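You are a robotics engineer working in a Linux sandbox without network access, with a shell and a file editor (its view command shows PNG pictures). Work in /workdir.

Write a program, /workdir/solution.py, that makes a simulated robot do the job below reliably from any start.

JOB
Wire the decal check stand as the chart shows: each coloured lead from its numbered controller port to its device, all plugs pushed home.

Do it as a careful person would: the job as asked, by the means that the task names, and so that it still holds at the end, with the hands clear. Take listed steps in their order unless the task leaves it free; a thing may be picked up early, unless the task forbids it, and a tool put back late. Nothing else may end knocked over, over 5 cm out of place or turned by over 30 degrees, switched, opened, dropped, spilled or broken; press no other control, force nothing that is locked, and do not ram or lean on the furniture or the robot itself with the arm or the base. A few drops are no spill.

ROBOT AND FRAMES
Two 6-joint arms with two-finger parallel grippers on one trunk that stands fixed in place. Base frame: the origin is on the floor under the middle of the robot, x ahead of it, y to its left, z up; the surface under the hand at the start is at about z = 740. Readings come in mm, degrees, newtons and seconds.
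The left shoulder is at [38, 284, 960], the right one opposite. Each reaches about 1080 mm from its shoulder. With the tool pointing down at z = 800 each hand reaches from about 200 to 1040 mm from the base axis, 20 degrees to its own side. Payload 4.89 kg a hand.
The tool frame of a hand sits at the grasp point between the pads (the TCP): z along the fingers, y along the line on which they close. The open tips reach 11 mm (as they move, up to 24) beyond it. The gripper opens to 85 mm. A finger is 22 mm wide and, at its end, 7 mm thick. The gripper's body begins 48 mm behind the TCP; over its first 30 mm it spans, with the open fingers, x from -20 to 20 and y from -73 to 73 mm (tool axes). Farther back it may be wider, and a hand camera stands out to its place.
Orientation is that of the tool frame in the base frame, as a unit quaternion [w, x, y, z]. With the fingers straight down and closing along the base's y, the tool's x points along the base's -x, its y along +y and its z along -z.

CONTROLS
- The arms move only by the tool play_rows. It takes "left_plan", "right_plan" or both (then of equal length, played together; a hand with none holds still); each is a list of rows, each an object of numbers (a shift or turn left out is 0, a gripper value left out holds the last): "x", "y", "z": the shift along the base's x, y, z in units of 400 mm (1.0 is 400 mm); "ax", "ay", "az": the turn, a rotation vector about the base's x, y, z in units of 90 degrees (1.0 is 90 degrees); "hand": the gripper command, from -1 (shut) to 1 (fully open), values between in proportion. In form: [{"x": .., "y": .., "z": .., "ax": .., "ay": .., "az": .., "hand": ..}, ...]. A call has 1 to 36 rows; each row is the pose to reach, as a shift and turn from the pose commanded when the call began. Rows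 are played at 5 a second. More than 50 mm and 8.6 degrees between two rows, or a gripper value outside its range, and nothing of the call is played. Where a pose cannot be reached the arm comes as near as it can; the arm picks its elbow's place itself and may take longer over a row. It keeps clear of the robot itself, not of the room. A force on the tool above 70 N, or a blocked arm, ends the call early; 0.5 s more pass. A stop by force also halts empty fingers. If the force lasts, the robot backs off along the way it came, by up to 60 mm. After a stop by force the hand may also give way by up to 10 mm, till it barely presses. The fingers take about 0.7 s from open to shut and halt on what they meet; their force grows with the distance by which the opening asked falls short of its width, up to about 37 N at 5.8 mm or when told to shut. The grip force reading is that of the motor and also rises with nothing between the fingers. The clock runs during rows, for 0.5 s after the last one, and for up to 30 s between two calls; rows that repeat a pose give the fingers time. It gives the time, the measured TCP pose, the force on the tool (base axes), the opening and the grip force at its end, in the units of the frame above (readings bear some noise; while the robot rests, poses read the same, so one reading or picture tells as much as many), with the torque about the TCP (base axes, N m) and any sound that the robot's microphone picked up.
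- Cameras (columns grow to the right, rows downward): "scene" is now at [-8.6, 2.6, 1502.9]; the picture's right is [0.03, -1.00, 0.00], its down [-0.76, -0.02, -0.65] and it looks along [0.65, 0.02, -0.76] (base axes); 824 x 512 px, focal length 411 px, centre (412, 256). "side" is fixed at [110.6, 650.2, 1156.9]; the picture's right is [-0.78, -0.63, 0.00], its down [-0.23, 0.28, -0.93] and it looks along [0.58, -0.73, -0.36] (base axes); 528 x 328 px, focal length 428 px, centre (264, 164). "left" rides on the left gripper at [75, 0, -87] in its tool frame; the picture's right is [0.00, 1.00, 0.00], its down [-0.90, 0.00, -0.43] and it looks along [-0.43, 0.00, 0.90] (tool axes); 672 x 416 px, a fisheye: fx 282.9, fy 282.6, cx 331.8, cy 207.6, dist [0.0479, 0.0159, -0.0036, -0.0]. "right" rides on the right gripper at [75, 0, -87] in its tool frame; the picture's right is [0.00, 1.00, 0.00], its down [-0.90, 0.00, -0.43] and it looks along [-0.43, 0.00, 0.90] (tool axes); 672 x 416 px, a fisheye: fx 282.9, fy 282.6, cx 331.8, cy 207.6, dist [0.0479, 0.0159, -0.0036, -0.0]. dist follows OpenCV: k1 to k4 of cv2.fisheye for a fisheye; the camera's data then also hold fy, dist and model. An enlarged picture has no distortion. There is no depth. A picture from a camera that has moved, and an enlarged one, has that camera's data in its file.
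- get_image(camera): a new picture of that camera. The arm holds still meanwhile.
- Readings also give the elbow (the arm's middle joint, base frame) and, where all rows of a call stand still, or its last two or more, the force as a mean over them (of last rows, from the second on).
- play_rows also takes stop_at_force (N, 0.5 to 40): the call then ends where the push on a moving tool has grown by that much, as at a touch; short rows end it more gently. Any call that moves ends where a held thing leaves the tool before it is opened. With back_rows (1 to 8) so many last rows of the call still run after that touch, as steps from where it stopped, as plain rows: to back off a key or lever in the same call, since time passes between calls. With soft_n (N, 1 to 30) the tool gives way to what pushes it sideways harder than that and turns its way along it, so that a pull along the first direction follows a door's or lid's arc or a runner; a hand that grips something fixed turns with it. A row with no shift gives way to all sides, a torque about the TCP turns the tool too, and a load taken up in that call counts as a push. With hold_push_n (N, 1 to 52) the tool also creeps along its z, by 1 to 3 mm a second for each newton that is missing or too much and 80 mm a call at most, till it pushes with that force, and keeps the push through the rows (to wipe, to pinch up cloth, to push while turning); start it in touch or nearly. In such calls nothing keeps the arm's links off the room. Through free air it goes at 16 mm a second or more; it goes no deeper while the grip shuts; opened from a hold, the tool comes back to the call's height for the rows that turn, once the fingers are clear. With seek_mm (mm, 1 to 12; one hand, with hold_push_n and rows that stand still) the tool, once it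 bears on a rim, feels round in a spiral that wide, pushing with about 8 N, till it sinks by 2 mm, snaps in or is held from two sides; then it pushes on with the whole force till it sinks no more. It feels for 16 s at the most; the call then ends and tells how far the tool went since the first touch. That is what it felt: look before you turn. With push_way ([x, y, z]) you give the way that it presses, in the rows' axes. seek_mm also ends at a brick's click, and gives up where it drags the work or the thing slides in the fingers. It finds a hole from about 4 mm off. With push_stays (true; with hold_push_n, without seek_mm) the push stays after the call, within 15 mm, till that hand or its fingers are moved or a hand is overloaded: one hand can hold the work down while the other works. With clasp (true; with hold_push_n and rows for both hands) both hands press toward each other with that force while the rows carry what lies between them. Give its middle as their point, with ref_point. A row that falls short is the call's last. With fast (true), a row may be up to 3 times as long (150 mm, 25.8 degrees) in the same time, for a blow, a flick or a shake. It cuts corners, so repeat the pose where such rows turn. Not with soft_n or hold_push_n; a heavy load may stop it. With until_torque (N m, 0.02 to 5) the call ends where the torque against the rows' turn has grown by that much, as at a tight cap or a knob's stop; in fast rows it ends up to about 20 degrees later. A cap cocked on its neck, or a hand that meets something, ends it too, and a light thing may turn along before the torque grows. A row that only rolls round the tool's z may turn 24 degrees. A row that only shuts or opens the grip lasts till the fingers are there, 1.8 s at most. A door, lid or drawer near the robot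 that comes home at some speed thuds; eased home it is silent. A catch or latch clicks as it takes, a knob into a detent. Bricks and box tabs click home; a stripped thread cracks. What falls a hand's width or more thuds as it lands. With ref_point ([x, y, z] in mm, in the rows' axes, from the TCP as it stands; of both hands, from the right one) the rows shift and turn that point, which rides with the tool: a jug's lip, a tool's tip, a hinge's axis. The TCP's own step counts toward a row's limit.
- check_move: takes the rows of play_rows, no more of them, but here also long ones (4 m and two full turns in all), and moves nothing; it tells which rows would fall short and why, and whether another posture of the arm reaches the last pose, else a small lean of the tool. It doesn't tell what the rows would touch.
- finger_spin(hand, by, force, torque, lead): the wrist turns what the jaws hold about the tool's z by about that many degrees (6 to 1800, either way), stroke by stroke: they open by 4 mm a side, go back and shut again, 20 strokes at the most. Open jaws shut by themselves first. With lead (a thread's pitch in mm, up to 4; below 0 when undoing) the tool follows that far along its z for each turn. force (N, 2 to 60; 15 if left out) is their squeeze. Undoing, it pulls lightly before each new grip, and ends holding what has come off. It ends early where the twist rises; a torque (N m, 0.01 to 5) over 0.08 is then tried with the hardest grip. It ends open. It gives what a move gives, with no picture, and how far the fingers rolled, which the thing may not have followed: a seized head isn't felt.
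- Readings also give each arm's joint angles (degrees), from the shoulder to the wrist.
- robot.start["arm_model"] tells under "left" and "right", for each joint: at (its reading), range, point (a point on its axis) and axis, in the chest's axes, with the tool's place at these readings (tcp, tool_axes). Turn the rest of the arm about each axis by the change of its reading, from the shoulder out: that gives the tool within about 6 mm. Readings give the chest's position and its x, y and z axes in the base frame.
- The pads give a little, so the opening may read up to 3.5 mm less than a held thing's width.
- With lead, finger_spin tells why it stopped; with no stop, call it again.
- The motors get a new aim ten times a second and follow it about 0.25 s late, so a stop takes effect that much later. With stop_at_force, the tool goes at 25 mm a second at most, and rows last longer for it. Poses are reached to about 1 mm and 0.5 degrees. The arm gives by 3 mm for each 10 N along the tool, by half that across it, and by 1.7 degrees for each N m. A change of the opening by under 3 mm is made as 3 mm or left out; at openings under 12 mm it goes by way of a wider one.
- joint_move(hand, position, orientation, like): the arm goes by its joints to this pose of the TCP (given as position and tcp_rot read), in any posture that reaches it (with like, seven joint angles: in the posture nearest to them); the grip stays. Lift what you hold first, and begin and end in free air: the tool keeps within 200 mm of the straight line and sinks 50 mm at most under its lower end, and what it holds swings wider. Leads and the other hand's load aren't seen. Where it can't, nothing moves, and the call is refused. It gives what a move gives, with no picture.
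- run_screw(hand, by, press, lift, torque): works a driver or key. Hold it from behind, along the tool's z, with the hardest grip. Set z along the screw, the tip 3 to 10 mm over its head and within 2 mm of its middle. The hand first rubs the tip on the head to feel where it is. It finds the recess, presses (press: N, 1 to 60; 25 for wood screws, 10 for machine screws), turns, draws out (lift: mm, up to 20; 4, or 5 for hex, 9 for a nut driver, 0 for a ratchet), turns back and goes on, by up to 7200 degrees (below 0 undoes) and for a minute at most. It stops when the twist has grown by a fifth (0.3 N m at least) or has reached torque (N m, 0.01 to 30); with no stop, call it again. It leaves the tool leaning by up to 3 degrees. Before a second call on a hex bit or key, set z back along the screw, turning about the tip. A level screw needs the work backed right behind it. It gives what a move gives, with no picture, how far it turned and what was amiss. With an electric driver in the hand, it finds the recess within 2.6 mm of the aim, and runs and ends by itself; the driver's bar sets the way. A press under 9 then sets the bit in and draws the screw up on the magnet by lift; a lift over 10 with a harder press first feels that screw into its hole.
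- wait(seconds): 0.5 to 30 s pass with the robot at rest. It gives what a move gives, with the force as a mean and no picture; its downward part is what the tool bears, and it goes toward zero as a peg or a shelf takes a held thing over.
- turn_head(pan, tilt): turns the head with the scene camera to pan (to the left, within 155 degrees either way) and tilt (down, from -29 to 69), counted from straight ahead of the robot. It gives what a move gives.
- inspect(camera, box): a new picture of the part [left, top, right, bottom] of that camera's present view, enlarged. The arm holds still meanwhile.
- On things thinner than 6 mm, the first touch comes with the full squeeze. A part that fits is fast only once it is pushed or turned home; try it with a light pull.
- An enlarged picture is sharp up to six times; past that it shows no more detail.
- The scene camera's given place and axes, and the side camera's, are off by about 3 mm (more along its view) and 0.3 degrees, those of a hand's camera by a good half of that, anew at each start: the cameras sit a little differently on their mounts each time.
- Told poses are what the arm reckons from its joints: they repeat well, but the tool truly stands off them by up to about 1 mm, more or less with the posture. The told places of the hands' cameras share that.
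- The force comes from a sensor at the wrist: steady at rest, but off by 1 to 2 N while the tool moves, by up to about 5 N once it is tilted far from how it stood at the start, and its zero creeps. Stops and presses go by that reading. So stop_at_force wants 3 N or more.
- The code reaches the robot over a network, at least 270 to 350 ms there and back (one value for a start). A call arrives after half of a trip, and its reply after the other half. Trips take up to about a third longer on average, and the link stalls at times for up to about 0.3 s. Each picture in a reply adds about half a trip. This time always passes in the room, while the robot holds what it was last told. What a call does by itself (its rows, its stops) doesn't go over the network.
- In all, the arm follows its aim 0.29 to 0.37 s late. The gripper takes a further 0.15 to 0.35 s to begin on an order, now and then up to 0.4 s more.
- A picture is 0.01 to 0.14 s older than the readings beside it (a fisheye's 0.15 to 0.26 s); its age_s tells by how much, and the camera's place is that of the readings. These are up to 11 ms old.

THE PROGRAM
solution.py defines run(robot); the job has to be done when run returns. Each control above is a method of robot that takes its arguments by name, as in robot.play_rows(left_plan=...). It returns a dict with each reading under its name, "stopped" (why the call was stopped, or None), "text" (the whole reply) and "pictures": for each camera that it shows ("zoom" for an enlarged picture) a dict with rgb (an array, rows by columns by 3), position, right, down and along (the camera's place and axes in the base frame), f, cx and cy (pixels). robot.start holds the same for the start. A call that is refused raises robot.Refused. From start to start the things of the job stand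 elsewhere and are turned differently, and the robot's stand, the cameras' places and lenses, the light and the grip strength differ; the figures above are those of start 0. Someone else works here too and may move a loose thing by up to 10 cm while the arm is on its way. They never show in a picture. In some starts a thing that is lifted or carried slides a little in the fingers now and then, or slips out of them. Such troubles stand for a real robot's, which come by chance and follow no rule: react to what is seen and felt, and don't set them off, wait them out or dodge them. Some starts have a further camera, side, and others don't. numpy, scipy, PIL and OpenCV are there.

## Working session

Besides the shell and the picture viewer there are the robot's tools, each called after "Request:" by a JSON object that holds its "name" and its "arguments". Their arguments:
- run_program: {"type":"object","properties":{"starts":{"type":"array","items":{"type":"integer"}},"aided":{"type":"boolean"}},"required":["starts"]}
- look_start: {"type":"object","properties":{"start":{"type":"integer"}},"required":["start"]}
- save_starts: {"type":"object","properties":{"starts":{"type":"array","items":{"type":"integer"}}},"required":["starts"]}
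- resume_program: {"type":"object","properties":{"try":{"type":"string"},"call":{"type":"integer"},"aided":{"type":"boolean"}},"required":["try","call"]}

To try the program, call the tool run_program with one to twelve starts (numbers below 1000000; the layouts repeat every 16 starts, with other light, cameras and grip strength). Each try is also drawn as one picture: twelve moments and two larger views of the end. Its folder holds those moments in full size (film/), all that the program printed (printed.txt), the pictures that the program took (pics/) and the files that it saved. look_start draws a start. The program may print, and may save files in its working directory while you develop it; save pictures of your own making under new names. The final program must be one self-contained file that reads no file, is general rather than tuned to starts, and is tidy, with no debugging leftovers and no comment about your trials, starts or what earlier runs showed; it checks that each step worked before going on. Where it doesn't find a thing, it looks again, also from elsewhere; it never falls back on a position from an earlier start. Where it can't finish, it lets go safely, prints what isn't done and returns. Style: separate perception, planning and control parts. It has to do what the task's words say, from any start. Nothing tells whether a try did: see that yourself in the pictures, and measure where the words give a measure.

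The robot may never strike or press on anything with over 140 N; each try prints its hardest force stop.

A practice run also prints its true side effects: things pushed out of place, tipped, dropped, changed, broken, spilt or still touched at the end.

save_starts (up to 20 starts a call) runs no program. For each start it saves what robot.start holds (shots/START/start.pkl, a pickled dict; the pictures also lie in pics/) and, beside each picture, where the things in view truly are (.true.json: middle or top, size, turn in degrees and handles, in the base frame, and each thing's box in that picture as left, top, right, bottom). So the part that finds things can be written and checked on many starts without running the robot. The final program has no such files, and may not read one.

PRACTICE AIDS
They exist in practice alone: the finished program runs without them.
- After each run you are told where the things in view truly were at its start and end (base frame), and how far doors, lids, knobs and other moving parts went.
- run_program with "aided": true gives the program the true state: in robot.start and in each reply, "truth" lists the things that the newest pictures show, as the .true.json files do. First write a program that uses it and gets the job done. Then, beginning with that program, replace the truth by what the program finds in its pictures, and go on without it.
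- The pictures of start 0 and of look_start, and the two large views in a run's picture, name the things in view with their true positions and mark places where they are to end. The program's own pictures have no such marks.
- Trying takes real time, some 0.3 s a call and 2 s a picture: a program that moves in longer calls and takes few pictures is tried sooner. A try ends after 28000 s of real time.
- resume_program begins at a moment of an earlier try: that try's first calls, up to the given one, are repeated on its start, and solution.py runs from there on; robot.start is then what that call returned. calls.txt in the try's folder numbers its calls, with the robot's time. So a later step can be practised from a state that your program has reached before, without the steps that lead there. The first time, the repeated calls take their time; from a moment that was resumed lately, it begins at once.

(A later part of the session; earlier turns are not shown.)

```bash
cd /workdir && cat src/d_plan.py
```

```text
# ---------------------------------------------------------------------------- planning: poses and reach

LEAN = 3.0                  # keeps the wrist back from the devices
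FINGER_WIDTH = 22.0
FINGER_THICKNESS = 7.0
FINGER_REACH = 24.0         # of the nearly shut tips beyond the TCP
ARM_AXES = {"left": np.array([60.0, 420.0]), "right": np.array([60.0, -420.0])}      # about which the arms swing
LEAST_REACH = 305.0         # from that axis, with the tool pointing down
MOST_REACH = {790.0: 920.0, 860.0: 910.0, 940.0: 888.0, 1120.0: 790.0}                # by the TCP's height
LYING_Z = TABLE_Z + BODY_HEIGHT / 2


@dataclass
class Pose:
    position: np.ndarray
    yaw: float
    lean: float = LEAN

    @property
    def rotation(self):
        return tool_rotation(self.yaw, self.lean)

    def shifted(self, shift):
        return replace(self, position=self.position + shift)

    def at_height(self, z):
        return self.shifted((z - self.position[2]) * UP)

    def towards(self, other, part):
        return Pose(*(mine + part * (its - mine) for mine, its in
                      ((self.position, other.position), (self.yaw, other.yaw), (self.lean, other.lean))))


def pose_of_tips(place, yaw, lean=LEAN):
    """The pose that puts the middle of the nearly shut finger tips at a place."""
    return Pose(place - tool_rotation(yaw, lean).apply([0, 0, FINGER_REACH]), yaw, lean)


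def in_tool(plug, position, rotation):
    return replace(plug, place=rotation.inv().apply(plug.place - position), axes=rotation.inv().apply(plug.axes))


def in_room(held, position, rotation):
    return replace(held, place=position + rotation.apply(held.place), axes=rotation.apply(held.axes))


def aim_plug(held, tip, yaw, pitch=0.0):
    """The pose that holds a plug along `yaw`, nose up by `pitch`, with its tip at a place; `held` is in tool axes."""
    lean = float(np.clip(np.degrees(np.arctan2(held.axes[0, 2], -held.axes[0, 0])) + pitch, -6, 22))
    return Pose(tip - tool_rotation(yaw, lean).apply(held.tip), yaw, lean)


def spare_reach(hand, places):
    """How far the places lie within the ring in which a hand can work."""
    distance = np.linalg.norm(places[..., :2] - ARM_AXES[hand], axis=-1)
    return np.minimum(MOST_REACH[790.0] - distance, distance - LEAST_REACH)


def shared_reach(*places):
    """The spare reach of the hand that is best for all these places (or arrays of places)."""
    return np.max([np.min(np.broadcast_arrays(*(spare_reach(hand, p) for p in places)), axis=0) for hand in HANDS], axis=0)


def best_hand(*places):
    return max(HANDS, key=lambda hand: min(spare_reach(hand, place) for place in places))


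def within_reach(hand, pose):
    """A pose in free air, drawn in as far as the arm needs it."""
    out = np.r_[pose.position[:2] - ARM_AXES[hand], 0]
    most = np.interp(pose.position[2], list(MOST_REACH), list(MOST_REACH.values()))
    return pose.shifted(out * (np.clip(np.linalg.norm(out), LEAST_REACH, most) / np.linalg.norm(out) - 1))


def wrist_yaw(hand, place, yaw):
    """The yaw, counted the way round that the wrist can turn to it."""
    out = place[:2] - ARM_AXES[hand]
    bearing = yaw_of(out) + (-10 if hand == "right" else 10)
    return bearing + wrap(yaw - bearing)


# ---------------------------------------------------------------------------- planning: grasps

PINCH_OPENING = 15.0
LITTLE = 4                  # mm2 of clutter that count as none


@dataclass
class Grasp:
    """How the fingers take a plug or a cord; it isn't `free` if they would be stopped or take more."""
    pose: Pose
    opening: float
    free: bool = True
    cost: float = 0.0
    cord_index: int = 0         # the point of the cord that is pinched


def hand_has_room(stand, place, yaw):
    """Whether a hand that reaches down here keeps off the stand and the plugs in it."""
    turn, gap = np.radians(yaw - stand.yaw), stand.gap(place)
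    if gap < 24 + 33 * abs(np.sin(turn)) + 70 * max(-np.cos(turn), 0):
        return False
    return all(np.hypot(max(gap - 28, 0), stand.side(place) - stand.side(port.place)) > 38
               for port in stand.ports if port.done)


def finger_zone(opening):
    """Along and across: what the fingers land on or sweep together."""
    along, across = FINGER_WIDTH / 2 + 1.5, opening / 2 + FINGER_THICKNESS + 1.5
    return (-along, along), (-across, across)


def grasp_plug(stand, obstacles, plug, ahead, yaw):
    """The best grasp so far ahead of a plug's middle; the tips stay above the cords that lie beside it."""
    half, along = plug.kind.width / 2, FINGER_WIDTH / 2 + 3
    on_it = obstacles.area(plug.place, plug.yaw, (ahead - along, ahead + along), (2.5 - half, half - 2.5))
    grasps = []
    for play, aside in ((6, 0), (4, 0), (5, 2.5), (5, -2.5), (2.5, 0)):
        place, opening = plug.place + [ahead, aside, 0] @ plug.axes, 2 * (half + play)
        beside, bulk = (obstacles.area(place, yaw, *finger_zone(opening), bulky) for bulky in (False, True))
        place[2] = TABLE_Z + (CORD_WIDTH + 0.6 if beside > LITTLE else 1.5)
        in_the_way = on_it + 3 * bulk + 500 * (not hand_has_room(stand, place, yaw))
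        cost = (0.05 * (6 - play) + 0.04 * abs(aside) + (beside > LITTLE) * (0.4 + beside / 300)
                + (in_the_way > LITTLE) * (1.5 + in_the_way / 100))
        grasps.append(Grasp(pose_of_tips(place, yaw), opening, in_the_way <= LITTLE, cost))
    return min(grasps, key=lambda grasp: grasp.cost)


def plan_grasp(stand, obstacles, plug):
    """The grasp with which a plug is lifted and plugged in."""
    grasps = [(grasp_plug(stand, obstacles, plug, ahead, plug.yaw), ahead) for ahead in (-3.0, 1.0, -7.0)]
    grasp = min(grasps, key=lambda pair: pair[0].cost + 0.05 * abs(pair[1] + 3))[0]
    if obstacles.area(plug.place, plug.yaw, (0, BODY_LENGTH / 2 + plug.kind.nose - 3), (-1.5, 1.5)) > 2 * LITTLE:
        return replace(grasp, free=False, cost=grasp.cost + 1)
    return grasp


def pinch_cord(stand, obstacles, cord, index):
    """The grasp of a cord at one of its points."""
    before, after = cord[index] - cord[index - 3], cord[index + 3] - cord[index]
    yaw = stand.yaw + wrap(2 * (yaw_of(before + after) - stand.yaw)) / 2
    place = np.array([*cord[index - 2:index + 3, :2].mean(0), TABLE_Z + 0.8])
    clutter = (obstacles.area(place, yaw, *finger_zone(PINCH_OPENING))
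               + 500 * (not hand_has_room(stand, place, yaw) or stand.gap(place) > stand.room - 12))
    cost = (0.4 + index * CORD_STEP / 150 + (clutter > LITTLE) * (1.5 + clutter / 60)
            + abs(wrap(yaw_of(after) - yaw_of(before))) / 60)
    return Grasp(pose_of_tips(place, yaw, 0.0), PINCH_OPENING, clutter <= LITTLE, cost, index)


# ---------------------------------------------------------------------------- planning: moving a plug on the table

COVERED, UNCOVERED = 36.0, 48.0         # from a plug's middle to the V of a finished cord
DRAG_STEP = 5.0
NUDGE = 48.0


@dataclass
class Step:
    """Put a loose end into its port or, if `rest` is a place, lay it there for later."""
    end: LooseEnd
    port: Port
    rest: np.ndarray = None
    cost: float = 0.0


def stray(stand, places):
    """How far the places lie outside the part of the table where plugs can be seen and taken."""
    gap, half_width = stand.gap(places), max(abs(stand.side(port.place)) for port in stand.ports) + 55
    near_arm = [LEAST_REACH + 15 - np.linalg.norm(places[..., :2] - axis, axis=-1) for axis in ARM_AXES.values()]
    limits = [75 - gap, gap - stand.room + 90, np.abs(stand.side(places)) - half_width, *near_arm]
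    return np.maximum(limits, 0).sum(0)


def resting_cost(stand, obstacles, colour, places, axes):
    """How badly a plug would lie at these places, pointing along the axes."""
    crowding = sum(np.maximum(room - obstacles.distance(places + ahead * axes), 0)
                   for ahead, room in ((-24, 10), (-3, 26), (22, 12)))
    taut = sum(np.maximum(np.linalg.norm(places - stand.home(port).tail, axis=-1) - CORD_LENGTH + 50, 0)
               for port in stand.seated(colour))
    return crowding / 6 + (stray(stand, places) + taut) / 10


def laying_costs(view, obstacles, step, earlier, moves):
    """For each move, how badly a plug would then lie while the earlier leads are wired."""
    stand, plug, bend = view.stand, step.end.plug, step.end.cord[-1]
    places, way, home = plug.place + moves, np.linalg.norm(moves, axis=1), stand.home(step.port).place
    cost = (resting_cost(stand, obstacles, plug.colour, places, plug.axes[0])
            + 0.3 * (way > 1) + way / 200 + (way / 170) ** 2 + np.linalg.norm(places - home, axis=1) / 1500
            + np.maximum(np.linalg.norm(plug.place - bend) - 30 - np.linalg.norm(places - bend, axis=1), 0) / 60
            + 50 * (shared_reach(places, plug.place) < 0) + (0.8 if earlier else 20) * (shared_reach(places, home) < 5))
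    for colour in earlier:
        cost += np.clip((UNCOVERED - stand.off_cord(colour, places)) / 8, 0, 3.5 if stand.free(colour) else 1)
    for other in (other.place for other in view.known if other.colour != plug.colour):
        part = np.clip((places - bend) @ (other - bend) / (np.sum((places - bend) ** 2, axis=1) + 1), 0, 1)
        cost += np.maximum(28 - np.linalg.norm(bend + part[:, None] * (places - bend) - other, axis=1), 0) / 14
        cost += np.maximum(46 - np.linalg.norm(places - other, axis=1), 0) / 25
    return cost


def plan_rest(view, steps, earlier):
    """The step that lays one of a lead's plugs aside, with room left for the other; its cost is less the gain."""
    moves = level_sheet(np.zeros(3), view.stand.yaw, (-160, 160), (-320, 320), 8.0).points().reshape(-1, 3)
    way = np.linalg.norm(moves, axis=1)
    obstacles = view.obstacles(*(step.end for step in steps))
    costs = [laying_costs(view, obstacles, step, earlier, moves) for step in steps]
    bend = np.mean([step.end.cord[-1] for step in steps], axis=0)

    def squeeze(right, left):
        """High where the plugs would lie close together or with their cord crossed."""
        apart = np.cross(right - bend, left - bend)[..., 2] / (np.linalg.norm(right - bend, axis=-1) + 1)
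        return np.clip((24 - apart) / 8, 0, 3) + np.maximum(46 - np.linalg.norm(left - right, axis=-1), 0) / 15

    options = []
    for index, step in enumerate(steps):
        places, cost = step.end.plug.place + moves, costs[index] + 99 * (way < 14)
        if len(steps) == 2:
            other, turn = steps[1 - index].end.plug.place, slice(None, None, 1 - 2 * index)
            cost = cost + squeeze(*(places, other)[turn])
            best = np.argsort(cost)[:300]
            places = places[best]
            cost = cost[best] + np.min(costs[1 - index] + squeeze(*(places[:, None], other + moves)[turn]), axis=1)
        options.append(replace(step, rest=places[cost.argmin()], cost=cost.min() - np.sum(costs, axis=0)[way.argmin()]))
    return min(options, key=lambda step: step.cost)


def trail(chain, ways):
    """Drag the first point of a chain along each of the ways; yields how the chains lie after each step."""
    links = np.linalg.norm(np.diff(chain, axis=0), axis=1)
    chains = np.repeat(chain[None], len(ways), axis=0)
    while True:
        chains[:, 0] += DRAG_STEP * ways
        for k, link in enumerate(links):
            slack = chains[:, k + 1] - chains[:, k]
            chains[:, k + 1] = chains[:, k] + slack * link / (np.linalg.norm(slack, axis=1)[:, None] + 1e-9)
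        yield chains


@dataclass
class Shift:
    """Slide a plug along the table: by itself, by the cord behind it or with the shut fingers."""
    grasp: Grasp
    way: np.ndarray
    cost: float


def shifts(stand, obstacles, end, grasp, whim):
    """For one grasp, the best shift of each length."""
    plug, cord, index = end.plug, end.cord, grasp.cord_index
    turns = np.arange(-75, 76, 15) if index else np.arange(-180, 180, 20)
    ways = heading(turns + (yaw_of(cord[index + 3] - cord[index - 3]) if index else plug.yaw))
    chain = np.vstack([cord[index:0:-2], cord[0], plug.place]) * [1, 1, 0] + LYING_Z * UP
    on_the_way = grasp.cost + 0.6 * np.sin(np.radians(turns)) ** 2 + whim(len(turns))
    for count, chains in zip(range(1, 19 if plug.score else 41), trail(chain, ways)):
        fingers = grasp.pose.position + count * DRAG_STEP * ways
        if index:
            places, axes = chains[:, -1], chains[:, -1] - chains[:, -2]
            axes = axes / np.linalg.norm(axes, axis=1)[:, None]
        else:
            places, axes = plug.place + count * DRAG_STEP * ways, plug.axes[0]
        on_the_way = (on_the_way + 0.04 + 0.2 * (obstacles.distance(fingers) < 13)
                      + 0.08 * (obstacles.distance(places - BODY_LENGTH / 2 * axes) < 7))
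        cost = (on_the_way + resting_cost(stand, obstacles, plug.colour, places, axes)
                + np.maximum(70 - stand.gap(fingers), 0) / 10 + 9 * (shared_reach(fingers, grasp.pose.position) < 0))
        if count >= 5:
            yield Shift(grasp, count * DRAG_STEP * ways[cost.argmin()], cost.min())


def nudges(stand, obstacles, plug, yaw, whim):
    """Pushes at a plug's nose that take it out from beside another plug."""
    if obstacles.area(plug.place, plug.yaw, (-12, 12), (-24, 24), bulky=True) <= LITTLE:
        return
    way = -NUDGE * plug.axes[0]
    for aside in (-3, 3):
        place = plug.tip + [FINGER_WIDTH / 2 + 4, aside, 1.5 - BODY_HEIGHT / 2] @ plug.axes
        clutter = obstacles.area(place, plug.yaw, (-NUDGE, FINGER_WIDTH / 2 + 2), (-8, 8))
        if hand_has_room(stand, place, yaw):
            cost = 2.2 + clutter / 80 + stray(stand, plug.place + way) / 25 + whim(1)[0]
            yield Shift(Grasp(pose_of_tips(place, yaw), 0.0), way, cost)


def plan_shift(stand, near, wide, end, tries):
    """The short slide that frees a plug from what lies on or beside it; each try varies it more.

    `near` holds the obstacles as seen from close by, `wide` those on the whole table.
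    """
    plug, cord, chance = end.plug, end.cord, np.random.default_rng(tries)

    def whim(count):
        return min(0.7 * tries, 3.0) * (chance.random(count) + chance.random())

    yaw = stand.yaw + wrap(2 * (plug.yaw - stand.yaw)) / 2
    grasps = [grasp_plug(stand, near, plug, ahead, yaw) for ahead in (-3, -11, -19, -28, 7, 15) if plug.score]
    grasps += [pinch_cord(stand, near, cord, index) for index in range(3, min(len(cord) - 3, 30), 2)]
    options = [shift for grasp in sorted(grasps, key=lambda grasp: grasp.cost)[:8]
               for shift in shifts(stand, wide, end, grasp, whim)]
    return min([*options, *nudges(stand, near, plug, yaw, whim)], key=lambda shift: shift.cost, default=None)


# ---------------------------------------------------------------------------- planning: the order

@dataclass
class Record:
    """The order of the leads as last planned, and for each port what has been tried with its plug."""
    order: tuple = ()
    setbacks: Counter = field(default_factory=Counter)
    shifts: Counter = field(default_factory=Counter)
    rests: Counter = field(default_factory=Counter)

    def tries(self, port):
        return self.setbacks[port] + self.shifts[port] + max(self.rests[port] - 3, 0)


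def plan_order(stand, loose, record):
    """The leads' colours in the order that has the fewest plugs moved aside and takes upper leads first."""
    places = level_sheet(stand.at(0, 0, LYING_Z), stand.yaw, (-stand.room, 0), (-500, 500), 10.0).points()
    places = places[stray(stand, places) == 0]
    uncovered = {colour: stand.off_cord(colour, places) > UNCOVERED for colour in COLOURS}
    clear = {colour: cdist(places, np.vstack([np.vstack([end.plug.place, end.cord]) for end in ends])).min(1) > 26
             for colour, ends in loose.items()}
    finished = [colour for colour in COLOURS if not stand.free(colour)]
    covering = {end: {colour for colour in loose if stand.off_cord(colour, end.plug.place) < COVERED}
                for ends in loose.values() for end in ends}

    @lru_cache(maxsize=None)
    def moving_cost(end, earlier, lying):
        free = np.all([uncovered[c] for c in (*earlier, *finished)] + [clear[c] for c in lying - {end.plug.colour}], axis=0)
        way = np.linalg.norm(places[free] - end.plug.place, axis=1).min(initial=200)
        return 0.5 + way / 200 + (way / 100) ** 2

    def order_cost(order):
        ports = stand.free(order[0])
        cost = (1.2 * max(min(map(record.tries, ports)) - 2, 0) - 6 * (len(ports) == 1)
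                - 1.5 * (order == tuple(filter(loose.get, record.order))))
        for turn, colour in enumerate(order):
            for end in loose[colour]:
                moved_at = [k for k in range(turn) if order[k] in covering[end]]
                if moved_at:
                    cost += moving_cost(end, frozenset(order[:turn]), frozenset(order[moved_at[0]:]))
                cost += sum(1.4 - distance / 200 + 2 * (distance < 10) for distance, other in end.crossings
                            if other in order[turn:])
        return cost

    return min(permutations(loose), key=order_cost)


def pair_up(stand, ends):
    """A step to its port for each end of a lead, such that the cord needn't cross itself."""
    ports = stand.free(ends[0].plug.colour)
    if len(ends) < len(ports):
        ports.sort(key=lambda port: np.linalg.norm(port.place - ends[0].plug.place))
    ends = sorted(ends, key=lambda end: stand.side(end.cord[len(end.cord) // 2:]).mean())
    return [Step(end, port) for end, port in zip(ends, ports)]


def plug_in_cost(view, step, other):
    """Low for the end that is easy to take, near its port, and whose cord won't come over the other plug."""
    stand, end, plug = view.stand, step.end, step.end.plug
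    grasp = plan_grasp(stand, view.obstacles(end.stump(80)), plug)
    cost = (min(grasp.cost, 2.0) + np.linalg.norm(plug.place - step.port.place) / 400
            + 2 * (plug.score < 0.2) + 1.0 * (shared_reach(plug.place, stand.home(step.port).place) < 0))
    if other is not step:
        cord = stand.home(step.port).tail - end.cord[-1]
        to_the_left = (other.end.plug.place - end.cord[-1]) @ heading(yaw_of(cord) + 90)
        cost += np.clip((30 - to_the_left * np.sign(stand.side(other.port.place) - stand.side(step.port.place))) / 12, 0, 2)
    return cost


def plan_step(view, record):
    """The next step, or None: plug the first lead in, once the plugs that it would cover are laid aside."""
    stand, loose = view.stand, view.loose_ends()
    if not loose:
        return None
    order = record.order = plan_order(stand, loose, record)
    steps = {colour: pair_up(stand, ends) for colour, ends in loose.items()}
    log("order", *order)

    rests = [plan_rest(view, steps[colour], set(COLOURS) - set(order[turn:])) for turn, colour in enumerate(order)
             if turn and all(step.end.plug.score > 0.25 and record.rests[step.port] < 3 for step in steps[colour])
             and any(stand.off_cord(order[0], step.end.plug.place) < COVERED for step in steps[colour])]
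    if any(step.cost < -0.2 for step in rests):
        return min(rests, key=lambda step: step.cost)
    pair = steps[order[0]]
    step, _ = min(zip(pair, pair[::-1]), key=lambda two: plug_in_cost(view, *two) + 0.7 * record.tries(two[0].port))
    return step if shared_reach(step.end.plug.place, stand.home(step.port).place) >= 0 else plan_rest(view, pair, ())
```

Request:
{"name": "run_program", "arguments": {"starts": [100,101,104,108,109,110,111,112,105,102,103,107], "aided": false}}

```text
start 100: the program ran to its end; ended at 851 s after 292 calls; force stops 0; side effects: none; picture: runs/012_start100/film.png
truly, at the start (base frame, mm): yellow lead middle [670.0, 65.0, 744.0]; yellow plug middle [806.0, 86.0, 747.0], turned -92.0 degrees; yellow plug middle [796.0, 35.0, 747.0], turned -90.0 degrees; white lead middle [694.0, 361.0, 743.0]; white plug middle [823.0, 338.0, 747.0], turned -111.0 degrees; white plug middle [805.0, 291.0, 747.0], turned -111.0 degrees; blue lead middle [633.0, 82.0, 745.0]; blue plug middle [710.0, 176.0, 747.0], turned -60.0 degrees; blue plug middle [762.0, 137.0, 747.0], turned -64.0 degrees; orange lead middle [699.0, -390.0, 743.0]; orange plug middle [809.0, -319.0, 747.0], turned -68.0 degrees; orange plug middle [828.0, -366.0, 747.0], turned -68.0 degrees; green lead middle [697.0, -133.0, 743.0]; green plug middle [812.0, -66.0, 747.0], turned -70.0 degrees; green plug middle [829.0, -113.0, 747.0], turned -70.0 degrees; red lead middle [692.0, -258.0, 743.0]
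truly, at the end (base frame, mm): yellow lead middle [794.0, 218.0, 765.0]; yellow plug middle [871.0, 364.0, 770.0], turned -89.0 degrees; yellow plug middle [871.0, 80.0, 770.0], turned 89.0 degrees; white lead middle [770.0, 142.0, 757.0]; white plug middle [869.0, 270.0, 770.0], turned -90.0 degrees; white plug middle [869.0, 0.0, 770.0], turned -90.0 degrees; blue lead middle [791.0, 154.0, 762.0]; blue plug middle [869.0, 175.0, 770.0], turned -90.0 degrees; blue plug middle [869.0, 40.0, 770.0], turned -90.0 degrees; orange lead middle [747.0, -127.0, 755.0]; orange plug middle [869.0, -40.0, 770.0], turned -90.0 degrees; orange plug middle [869.0, -215.0, 770.0], turned -90.0 degrees; green lead middle [754.0, -195.0, 754.0]; green plug middle [871.0, -80.0, 770.0], turned -90.0 degrees; green plug middle [871.0, -310.0, 770.0], turned -90.0 degrees; red lead middle [765.0, -262.0, 753.0]
All leads are plugged in.

start 101: the program ran to its end; ended at 1261 s after 388 calls; force stops 0; side effects: none; picture: runs/012_start101/film.png
truly, at the start (base frame, mm): yellow lead middle [635.0, -47.0, 744.0]; yellow plug middle [747.0, 8.0, 747.0], turned -83.0 degrees; yellow plug middle [775.0, -37.0, 747.0], turned -76.0 degrees; white lead middle [573.0, 148.0, 742.0]; white plug middle [699.0, 184.0, 747.0], turned -85.0 degrees; white plug middle [704.0, 134.0, 747.0], turned -85.0 degrees; blue lead middle [688.0, 221.0, 746.0]; blue plug middle [811.0, 176.0, 747.0], turned -127.0 degrees; blue plug middle [781.0, 136.0, 747.0], turned -127.0 degrees; orange lead middle [709.0, -371.0, 743.0]; orange plug middle [836.0, -403.0, 747.0], turned -115.0 degrees; orange plug middle [815.0, -448.0, 747.0], turned -115.0 degrees; green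 lead middle [653.0, -97.0, 744.0]; green plug middle [785.0, -128.0, 747.0], turned -115.0 degrees; green plug middle [759.0, -172.0, 747.0], turned -106.0 degrees; red lead middle [636.0, -268.0, 743.0]
truly, at the end (base frame, mm): yellow lead middle [832.0, 114.0, 773.0]; yellow plug middle [871.0, 313.0, 770.0], turned -85.0 degrees; yellow plug middle [871.0, 29.0, 770.0], turned -88.0 degrees; white lead middle [760.0, 86.0, 757.0]; white plug middle [869.0, 220.0, 770.0], turned -89.0 degrees; white plug middle [869.0, -50.0, 770.0], turned -92.0 degrees; blue lead middle [749.0, 47.0, 757.0]; blue plug middle [869.0, 125.0, 770.0], turned -90.0 degrees; blue plug middle [869.0, -10.0, 769.0], turned -90.0 degrees; orange lead middle [747.0, -177.0, 758.0]; orange plug middle [869.0, -90.0, 771.0], turned -90.0 degrees; orange plug middle [869.0, -265.0, 770.0], turned -90.0 degrees; green lead middle [829.0, -169.0, 769.0]; green plug middle [871.0, -128.0, 770.0], turned -96.0 degrees; green plug middle [871.0, -358.0, 770.0], turned -95.0 degrees; red lead middle [765.0, -312.0, 752.0]
Trying again: stopped in row 4 (right hand): the force on the tool changed by as much as was asked; the commanded pose now lies on the row's line, as far along as the tool got.
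Trying again: stopped in row 23 (left hand): the force on the tool changed by as much as was asked; the commanded pose now lies on the row's line, as far along as the tool got.
Trying again: stopped in row 23 (left hand): the force on the tool changed by as much as was asked; the commanded pose now lies on the row's line, as far along as the tool got.
Trying again: stopped in row 24 (left hand): the force on the tool changed by as much as was asked; the commanded pose now lies on the row's line, as far along as the tool got.
All leads are plugged in.

start 104: the program ran to its end; ended at 825 s after 285 calls; force stops 0; side effects: none; picture: runs/012_start104/film.png
truly, at the start (base frame, mm): yellow lead middle [665.0, -17.0, 743.0]; yellow plug middle [754.0, 83.0, 747.0], turned -52.0 degrees; yellow plug middle [784.0, 43.0, 747.0], turned -53.0 degrees; white lead middle [617.0, 322.0, 743.0]; white plug middle [734.0, 382.0, 747.0], turned -74.0 degrees; white plug middle [748.0, 334.0, 747.0], turned -74.0 degrees; blue lead middle [638.0, 179.0, 743.0]; blue plug middle [767.0, 205.0, 747.0], turned -89.0 degrees; blue plug middle [767.0, 155.0, 747.0], turned -89.0 degrees; orange lead middle [612.0, -358.0, 743.0]; orange plug middle [717.0, -279.0, 747.0], turned -64.0 degrees; orange plug middle [739.0, -324.0, 747.0], turned -64.0 degrees; green lead middle [629.0, -126.0, 745.0]; green plug middle [719.0, -27.0, 747.0], turned -52.0 degrees; green plug middle [743.0, -60.0, 747.0], turned -50.0 degrees; red lead middle [600.0, -115.0, 744.0]
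truly, at the end (base frame, mm): yellow lead middle [715.0, 271.0, 755.0]; yellow plug middle [821.0, 415.0, 770.0], turned -90.0 degrees; yellow plug middle [821.0, 130.0, 770.0], turned -90.0 degrees; white lead middle [728.0, 224.0, 762.0]; white plug middle [818.0, 321.0, 770.0], turned -94.0 degrees; white plug middle [818.0, 52.0, 770.0], turned -97.0 degrees; blue lead middle [694.0, 157.0, 752.0]; blue plug middle [819.0, 224.0, 770.0], turned -89.0 degrees; blue plug middle [819.0, 91.0, 770.0], turned -92.0 degrees; orange lead middle [697.0, -78.0, 755.0]; orange plug middle [819.0, 10.0, 770.0], turned -90.0 degrees; orange plug middle [819.0, -165.0, 770.0], turned -90.0 degrees; green lead middle [747.0, -167.0, 759.0]; green plug middle [821.0, -31.0, 770.0], turned -89.0 degrees; green plug middle [821.0, -260.0, 770.0], turned -91.0 degrees; red lead middle [746.0, -209.0, 757.0]
All leads are plugged in.

start 108: the program ran to its end; ended at 900 s after 316 calls; force stops 0; side effects: none; picture: runs/012_start108/film.png
truly, at the start (base frame, mm): yellow lead middle [562.0, 140.0, 744.0]; yellow plug middle [698.0, 122.0, 747.0], turned -101.0 degrees; yellow plug middle [678.0, 89.0, 747.0], turned -100.0 degrees; white lead middle [554.0, 349.0, 743.0]; white plug middle [677.0, 395.0, 747.0], turned -81.0 degrees; white plug middle [685.0, 346.0, 747.0], turned -81.0 degrees; blue lead middle [542.0, 170.0, 744.0]; blue plug middle [637.0, 243.0, 747.0], turned -71.0 degrees; blue plug middle [674.0, 216.0, 747.0], turned -64.0 degrees; orange lead middle [458.0, -221.0, 740.0]; orange plug middle [587.0, -215.0, 747.0], turned -99.0 degrees; orange plug middle [584.0, -263.0, 747.0], turned -98.0 degrees; green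 lead middle [586.0, -37.0, 743.0]; green plug middle [719.0, -45.0, 747.0], turned -104.0 degrees; green plug middle [707.0, -94.0, 747.0], turned -104.0 degrees; red lead middle [601.0, -222.0, 743.0]
truly, at the end (base frame, mm): yellow lead middle [692.0, 270.0, 766.0]; yellow plug middle [771.0, 414.0, 770.0], turned -89.0 degrees; yellow plug middle [771.0, 130.0, 770.0], turned 89.0 degrees; white lead middle [673.0, 193.0, 756.0]; white plug middle [769.0, 320.0, 770.0], turned -90.0 degrees; white plug middle [769.0, 50.0, 770.0], turned -91.0 degrees; blue lead middle [690.0, 209.0, 762.0]; blue plug middle [769.0, 225.0, 770.0], turned -90.0 degrees; blue plug middle [769.0, 90.0, 770.0], turned -90.0 degrees; orange lead middle [647.0, -76.0, 754.0]; orange plug middle [769.0, 10.0, 770.0], turned -90.0 degrees; orange plug middle [769.0, -165.0, 770.0], turned -90.0 degrees; green lead middle [654.0, -145.0, 754.0]; green plug middle [771.0, -30.0, 770.0], turned -90.0 degrees; green plug middle [771.0, -260.0, 770.0], turned -90.0 degrees; red lead middle [665.0, -213.0, 753.0]
All leads are plugged in.

start 109: the program ran to its end; ended at 853 s after 278 calls; force stops 0; side effects: none; picture: runs/012_start109/film.png
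truly, at the start (base frame, mm): yellow lead middle [620.0, -68.0, 743.0]; yellow plug middle [748.0, -105.0, 747.0], turned -117.0 degrees; yellow plug middle [725.0, -149.0, 747.0], turned -117.0 degrees; white lead middle [558.0, 89.0, 743.0]; white plug middle [677.0, 143.0, 747.0], turned -76.0 degrees; white plug middle [689.0, 95.0, 747.0], turned -76.0 degrees; blue lead middle [548.0, -73.0, 743.0]; blue plug middle [677.0, -47.0, 747.0], turned -90.0 degrees; blue plug middle [676.0, -97.0, 747.0], turned -87.0 degrees; orange lead middle [631.0, -540.0, 743.0]; orange plug middle [732.0, -456.0, 747.0], turned -62.0 degrees; orange plug middle [756.0, -501.0, 747.0], turned -62.0 degrees; green lead middle [649.0, -275.0, 743.0]; green plug middle [765.0, -209.0, 747.0], turned -71.0 degrees; green plug middle [781.0, -256.0, 747.0], turned -71.0 degrees; red lead middle [606.0, -366.0, 743.0]
truly, at the end (base frame, mm): yellow lead middle [744.0, 72.0, 767.0]; yellow plug middle [821.0, -70.0, 771.0], turned -90.0 degrees; yellow plug middle [822.0, 215.0, 770.0], turned -90.0 degrees; white lead middle [741.0, 15.0, 769.0]; white plug middle [819.0, 119.0, 770.0], turned -89.0 degrees; white plug middle [819.0, -150.0, 770.0], turned -92.0 degrees; blue lead middle [736.0, 14.0, 768.0]; blue plug middle [819.0, 24.0, 770.0], turned -89.0 degrees; blue plug middle [819.0, -110.0, 769.0], turned -91.0 degrees; orange lead middle [697.0, -277.0, 754.0]; orange plug middle [819.0, -190.0, 770.0], turned -90.0 degrees; orange plug middle [819.0, -365.0, 770.0], turned -90.0 degrees; green lead middle [704.0, -345.0, 754.0]; green plug middle [821.0, -230.0, 770.0], turned -90.0 degrees; green plug middle [821.0, -460.0, 770.0], turned -90.0 degrees;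 red lead middle [715.0, -412.0, 753.0]
All leads are plugged in.

start 110: the program ran to its end; ended at 856 s after 292 calls; force stops 0; side effects: none; picture: runs/012_start110/film.png
truly, at the start (base frame, mm): yellow lead middle [635.0, 57.0, 743.0]; yellow plug middle [764.0, 25.0, 747.0], turned -115.0 degrees; yellow plug middle [743.0, -21.0, 747.0], turned -115.0 degrees; white lead middle [676.0, 210.0, 743.0]; white plug middle [779.0, 290.0, 747.0], turned -65.0 degrees; white plug middle [803.0, 246.0, 747.0], turned -63.0 degrees; blue lead middle [607.0, 176.0, 744.0]; blue plug middle [737.0, 171.0, 747.0], turned -102.0 degrees; blue plug middle [727.0, 122.0, 747.0], turned -102.0 degrees; orange lead middle [642.0, -250.0, 743.0]; orange plug middle [764.0, -298.0, 747.0], turned -123.0 degrees; orange plug middle [736.0, -340.0, 747.0], turned -123.0 degrees; green lead middle [695.0, -64.0, 746.0]; green plug middle [828.0, -39.0, 747.0], turned -99.0 degrees; green plug middle [821.0, -89.0, 747.0], turned -99.0 degrees; red lead middle [565.0, -123.0, 741.0]
truly, at the end (base frame, mm): yellow lead middle [765.0, 222.0, 755.0]; yellow plug middle [872.0, 365.0, 770.0], turned -90.0 degrees; yellow plug middle [872.0, 80.0, 770.0], turned -90.0 degrees; white lead middle [761.0, 135.0, 755.0]; white plug middle [869.0, 270.0, 770.0], turned -90.0 degrees; white plug middle [869.0, 0.0, 770.0], turned -91.0 degrees; blue lead middle [744.0, 111.0, 752.0]; blue plug middle [869.0, 175.0, 770.0], turned -90.0 degrees; blue plug middle [869.0, 40.0, 770.0], turned -91.0 degrees; orange lead middle [782.0, -107.0, 766.0]; orange plug middle [869.0, -40.0, 770.0], turned 72.0 degrees; orange plug middle [869.0, -215.0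, 770.0], turned -91.0 degrees; green lead middle [754.0, -202.0, 756.0]; green plug middle [871.0, -80.0, 770.0], turned -90.0 degrees; green plug middle [871.0, -310.0, 770.0], turned -90.0 degrees; red lead middle [765.0, -261.0, 757.0]
All leads are plugged in.

start 111: the program ran to its end; ended at 872 s after 284 calls; force stops 0; side effects: none; picture: runs/012_start111/film.png
truly, at the start (base frame, mm): yellow lead middle [388.0, 28.0, 743.0]; yellow plug middle [516.0, -16.0, 747.0], turned -120.0 degrees; yellow plug middle [486.0, -58.0, 747.0], turned -118.0 degrees; white lead middle [333.0, 145.0, 743.0]; white plug middle [449.0, 206.0, 747.0], turned -73.0 degrees; white plug middle [463.0, 158.0, 747.0], turned -73.0 degrees; blue lead middle [325.0, 24.0, 744.0]; blue plug middle [430.0, 102.0, 747.0], turned -65.0 degrees; blue plug middle [452.0, 57.0, 747.0], turned -65.0 degrees; orange lead middle [324.0, -480.0, 743.0]; orange plug middle [430.0, -402.0, 747.0], turned -65.0 degrees; orange plug middle [451.0, -448.0, 747.0], turned -65.0 degrees; green lead middle [339.0, -192.0, 743.0]; green plug middle [465.0, -146.0, 747.0], turned -81.0 degrees; green plug middle [473.0, -195.0, 747.0], turned -81.0 degrees; red lead middle [416.0, -244.0, 743.0]
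truly, at the end (base frame, mm): yellow lead middle [474.0, 106.0, 760.0]; yellow plug middle [571.0, -20.0, 770.0], turned -90.0 degrees; yellow plug middle [571.0, 265.0, 770.0], turned -90.0 degrees; white lead middle [467.0, 44.0, 758.0]; white plug middle [569.0, 170.0, 770.0], turned -90.0 degrees; white plug middle [569.0, -100.0, 770.0], turned -90.0 degrees; blue lead middle [452.0, 36.0, 753.0]; blue plug middle [569.0, 75.0, 770.0], turned -90.0 degrees; blue plug middle [569.0, -60.0, 770.0], turned -91.0 degrees; orange lead middle [448.0, -231.0, 754.0]; orange plug middle [569.0, -140.0, 770.0], turned -90.0 degrees; orange plug middle [569.0, -315.0, 770.0], turned -90.0 degrees; green lead middle [454.0, -296.0, 753.0]; green plug middle [571.0, -180.0, 770.0], turned -90.0 degrees; green plug middle [571.0, -410.0, 770.0], turned -91.0 degrees; red lead middle [466.0, -368.0, 754.0]
All leads are plugged in.

start 112: the program ran to its end; ended at 981 s after 332 calls; force stops 0; side effects: none; picture: runs/012_start112/film.png
truly, at the start (base frame, mm): yellow lead middle [592.0, 38.0, 747.0]; yellow plug middle [706.0, 6.0, 748.0], turned 84.0 degrees; yellow plug middle [718.0, -19.0, 747.0], turned 62.0 degrees; white lead middle [573.0, 343.0, 743.0]; white plug middle [699.0, 309.0, 747.0], turned -116.0 degrees; white plug middle [677.0, 264.0, 747.0], turned -116.0 degrees; blue lead middle [554.0, 45.0, 743.0]; blue plug middle [672.0, 107.0, 747.0], turned -70.0 degrees; blue plug middle [679.0, 65.0, 747.0], turned -72.0 degrees; orange lead middle [546.0, -325.0, 744.0]; orange plug middle [672.0, -339.0, 747.0], turned -105.0 degrees; orange plug middle [665.0, -388.0, 747.0], turned -107.0 degrees; green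 lead middle [584.0, -217.0, 743.0]; green plug middle [700.0, -150.0, 747.0], turned -70.0 degrees; green plug middle [716.0, -197.0, 747.0], turned -71.0 degrees; red lead middle [499.0, -252.0, 744.0]
truly, at the end (base frame, mm): yellow lead middle [665.0, 171.0, 754.0]; yellow plug middle [771.0, 315.0, 770.0], turned -90.0 degrees; yellow plug middle [771.0, 30.0, 770.0], turned -90.0 degrees; white lead middle [660.0, 86.0, 757.0]; white plug middle [769.0, 220.0, 771.0], turned -90.0 degrees; white plug middle [769.0, -49.0, 770.0], turned -92.0 degrees; blue lead middle [645.0, 59.0, 751.0]; blue plug middle [769.0, 125.0, 770.0], turned -90.0 degrees; blue plug middle [769.0, -10.0, 770.0], turned -90.0 degrees; orange lead middle [662.0, -214.0, 756.0]; orange plug middle [769.0, -90.0, 770.0], turned -89.0 degrees; orange plug middle [768.0, -265.0, 769.0], turned -89.0 degrees; green lead middle [654.0, -245.0, 751.0]; green plug middle [771.0, -130.0, 770.0], turned -90.0 degrees; green plug middle [771.0, -360.0, 770.0], turned -90.0 degrees; red lead middle [668.0, -297.0, 758.0]
All leads are plugged in.

start 105: the program ran to its end; ended at 864 s after 285 calls; force stops 0; side effects: none; picture: runs/012_start105/film.png
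truly, at the start (base frame, mm): yellow lead middle [555.0, -3.0, 743.0]; yellow plug middle [683.0, 36.0, 747.0], turned -84.0 degrees; yellow plug middle [688.0, -14.0, 747.0], turned -84.0 degrees; white lead middle [472.0, 291.0, 742.0]; white plug middle [602.0, 284.0, 747.0], turned -104.0 degrees; white plug middle [590.0, 236.0, 747.0], turned -104.0 degrees; blue lead middle [502.0, 157.0, 743.0]; blue plug middle [632.0, 164.0, 747.0], turned -98.0 degrees; blue plug middle [626.0, 115.0, 747.0], turned -98.0 degrees; orange lead middle [574.0, -315.0, 743.0]; orange plug middle [705.0, -307.0, 747.0], turned -98.0 degrees; orange plug middle [698.0, -357.0, 747.0], turned -98.0 degrees; green lead middle [594.0, -141.0, 743.0]; green plug middle [716.0, -84.0, 747.0], turned -74.0 degrees; green plug middle [727.0, -134.0, 747.0], turned -75.0 degrees; red lead middle [488.0, -132.0, 743.0]
truly, at the end (base frame, mm): yellow lead middle [665.0, 222.0, 755.0]; yellow plug middle [772.0, 365.0, 770.0], turned -90.0 degrees; yellow plug middle [771.0, 80.0, 770.0], turned -90.0 degrees; white lead middle [661.0, 133.0, 755.0]; white plug middle [769.0, 269.0, 770.0], turned -89.0 degrees; white plug middle [769.0, 0.0, 770.0], turned -90.0 degrees; blue lead middle [644.0, 114.0, 752.0]; blue plug middle [769.0, 175.0, 770.0], turned -91.0 degrees; blue plug middle [769.0, 40.0, 770.0], turned -91.0 degrees; orange lead middle [647.0, -129.0, 753.0]; orange plug middle [769.0, -40.0, 770.0], turned -89.0 degrees; orange plug middle [769.0, -215.0, 770.0], turned -90.0 degrees; green lead middle [654.0, -195.0, 752.0]; green plug middle [771.0, -80.0, 770.0], turned -90.0 degrees; green plug middle [771.0, -310.0, 770.0], turned -90.0 degrees; red lead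 middle [665.0, -260.0, 756.0]
All leads are plugged in.

start 102: the program ran to its end; ended at 750 s after 252 calls; force stops 0; side effects: none; picture: runs/012_start102/film.png
truly, at the start (base frame, mm): yellow lead middle [623.0, 40.0, 743.0]; yellow plug middle [741.0, 102.0, 747.0], turned -73.0 degrees; yellow plug middle [755.0, 54.0, 747.0], turned -73.0 degrees; white lead middle [546.0, 320.0, 742.0]; white plug middle [677.0, 327.0, 747.0], turned -97.0 degrees; white plug middle [670.0, 278.0, 747.0], turned -97.0 degrees; blue lead middle [659.0, 168.0, 743.0]; blue plug middle [780.0, 219.0, 747.0], turned -78.0 degrees; blue plug middle [790.0, 170.0, 747.0], turned -78.0 degrees; orange lead middle [599.0, -292.0, 743.0]; orange plug middle [729.0, -347.0, 747.0], turned -115.0 degrees; orange plug middle [682.0, -377.0, 747.0], turned -119.0 degrees; green lead middle [579.0, -67.0, 743.0]; green plug middle [703.0, -18.0, 747.0], turned -79.0 degrees; green plug middle [712.0, -66.0, 747.0], turned -79.0 degrees; red lead middle [616.0, -238.0, 744.0]
truly, at the end (base frame, mm): yellow lead middle [715.0, 222.0, 755.0]; yellow plug middle [822.0, 365.0, 770.0], turned -90.0 degrees; yellow plug middle [821.0, 80.0, 770.0], turned -90.0 degrees; white lead middle [711.0, 134.0, 754.0]; white plug middle [819.0, 269.0, 769.0], turned -89.0 degrees; white plug middle [819.0, 0.0, 770.0], turned -91.0 degrees; blue lead middle [694.0, 108.0, 751.0]; blue plug middle [819.0, 175.0, 769.0], turned -90.0 degrees; blue plug middle [819.0, 40.0, 770.0], turned -90.0 degrees; orange lead middle [697.0, -127.0, 755.0]; orange plug middle [819.0, -40.0, 770.0], turned -90.0 degrees; orange plug middle [819.0, -215.0, 770.0],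 turned -90.0 degrees; green lead middle [704.0, -195.0, 754.0]; green plug middle [821.0, -80.0, 770.0], turned -90.0 degrees; green plug middle [821.0, -310.0, 770.0], turned -90.0 degrees; red lead middle [715.0, -262.0, 754.0]
All leads are plugged in.

start 103: the program ran to its end; ended at 777 s after 273 calls; force stops 0; side effects: none; picture: runs/012_start103/film.png
truly, at the start (base frame, mm): yellow lead middle [610.0, -46.0, 743.0]; yellow plug middle [736.0, -3.0, 747.0], turned -82.0 degrees; yellow plug middle [743.0, -53.0, 747.0], turned -82.0 degrees; white lead middle [633.0, 256.0, 743.0]; white plug middle [743.0, 327.0, 747.0], turned -68.0 degrees; white plug middle [762.0, 280.0, 747.0], turned -68.0 degrees; blue lead middle [657.0, 111.0, 743.0]; blue plug middle [767.0, 183.0, 747.0], turned -68.0 degrees; blue plug middle [786.0, 136.0, 747.0], turned -68.0 degrees; orange lead middle [593.0, -423.0, 743.0]; orange plug middle [692.0, -337.0, 747.0], turned -60.0 degrees; orange plug middle [717.0, -380.0, 747.0], turned -60.0 degrees; green lead middle [662.0, -205.0, 743.0]; green plug middle [751.0, -105.0, 747.0], turned -53.0 degrees; green plug middle [781.0, -145.0, 747.0], turned -53.0 degrees; red lead middle [631.0, -320.0, 743.0]
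truly, at the end (base frame, mm): yellow lead middle [715.0, 172.0, 755.0]; yellow plug middle [822.0, 315.0, 770.0], turned -90.0 degrees; yellow plug middle [821.0, 30.0, 770.0], turned -90.0 degrees; white lead middle [711.0, 84.0, 755.0]; white plug middle [819.0, 220.0, 770.0], turned -90.0 degrees; white plug middle [819.0, -50.0, 770.0], turned -92.0 degrees; blue lead middle [695.0, 66.0, 751.0]; blue plug middle [819.0, 125.0, 770.0], turned -90.0 degrees; blue plug middle [819.0, -10.0, 770.0], turned -90.0 degrees; orange lead middle [697.0, -177.0, 754.0]; orange plug middle [819.0, -90.0, 770.0], turned -90.0 degrees; orange plug middle [819.0, -265.0, 770.0], turned -90.0 degrees; green lead middle [704.0, -245.0, 754.0]; green plug middle [821.0, -130.0, 770.0], turned -90.0 degrees; green plug middle [821.0, -360.0, 770.0], turned -90.0 degrees; red lead middle [715.0, -312.0, 753.0]
All leads are plugged in.

start 107: the program ran to its end; ended at 845 s after 288 calls; force stops 0; side effects: none; picture: runs/012_start107/film.png
truly, at the start (base frame, mm): yellow lead middle [596.0, -102.0, 743.0]; yellow plug middle [729.0, -91.0, 747.0], turned -96.0 degrees; yellow plug middle [724.0, -141.0, 747.0], turned -96.0 degrees; white lead middle [651.0, 201.0, 743.0]; white plug middle [781.0, 214.0, 747.0], turned -95.0 degrees; white plug middle [777.0, 164.0, 747.0], turned -95.0 degrees; blue lead middle [652.0, 97.0, 743.0]; blue plug middle [773.0, 48.0, 747.0], turned -123.0 degrees; blue plug middle [746.0, 6.0, 747.0], turned -123.0 degrees; orange lead middle [653.0, -547.0, 743.0]; orange plug middle [744.0, -452.0, 747.0], turned -55.0 degrees; orange plug middle [773.0, -493.0, 747.0], turned -55.0 degrees; green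 lead middle [643.0, -249.0, 743.0]; green plug middle [775.0, -234.0, 747.0], turned -94.0 degrees; green plug middle [771.0, -284.0, 747.0], turned -94.0 degrees; red lead middle [595.0, -311.0, 743.0]
truly, at the end (base frame, mm): yellow lead middle [715.0, 72.0, 756.0]; yellow plug middle [821.0, 215.0, 770.0], turned -90.0 degrees; yellow plug middle [821.0, -70.0, 770.0], turned -90.0 degrees; white lead middle [711.0, -17.0, 755.0]; white plug middle [819.0, 120.0, 770.0], turned -90.0 degrees; white plug middle [819.0, -150.0, 770.0], turned -91.0 degrees; blue lead middle [695.0, -34.0, 752.0]; blue plug middle [819.0, 25.0, 770.0], turned -89.0 degrees; blue plug middle [819.0, -110.0, 770.0], turned -90.0 degrees; orange lead middle [697.0, -277.0, 754.0]; orange plug middle [819.0, -190.0, 770.0], turned -89.0 degrees; orange plug middle [819.0, -365.0, 770.0], turned -90.0 degrees; green lead middle [704.0, -345.0, 753.0]; green plug middle [821.0, -230.0, 770.0], turned -90.0 degrees; green plug middle [821.0, -460.0, 770.0], turned -90.0 degrees; red lead middle [715.0, -411.0, 753.0]
All leads are plugged in.
```

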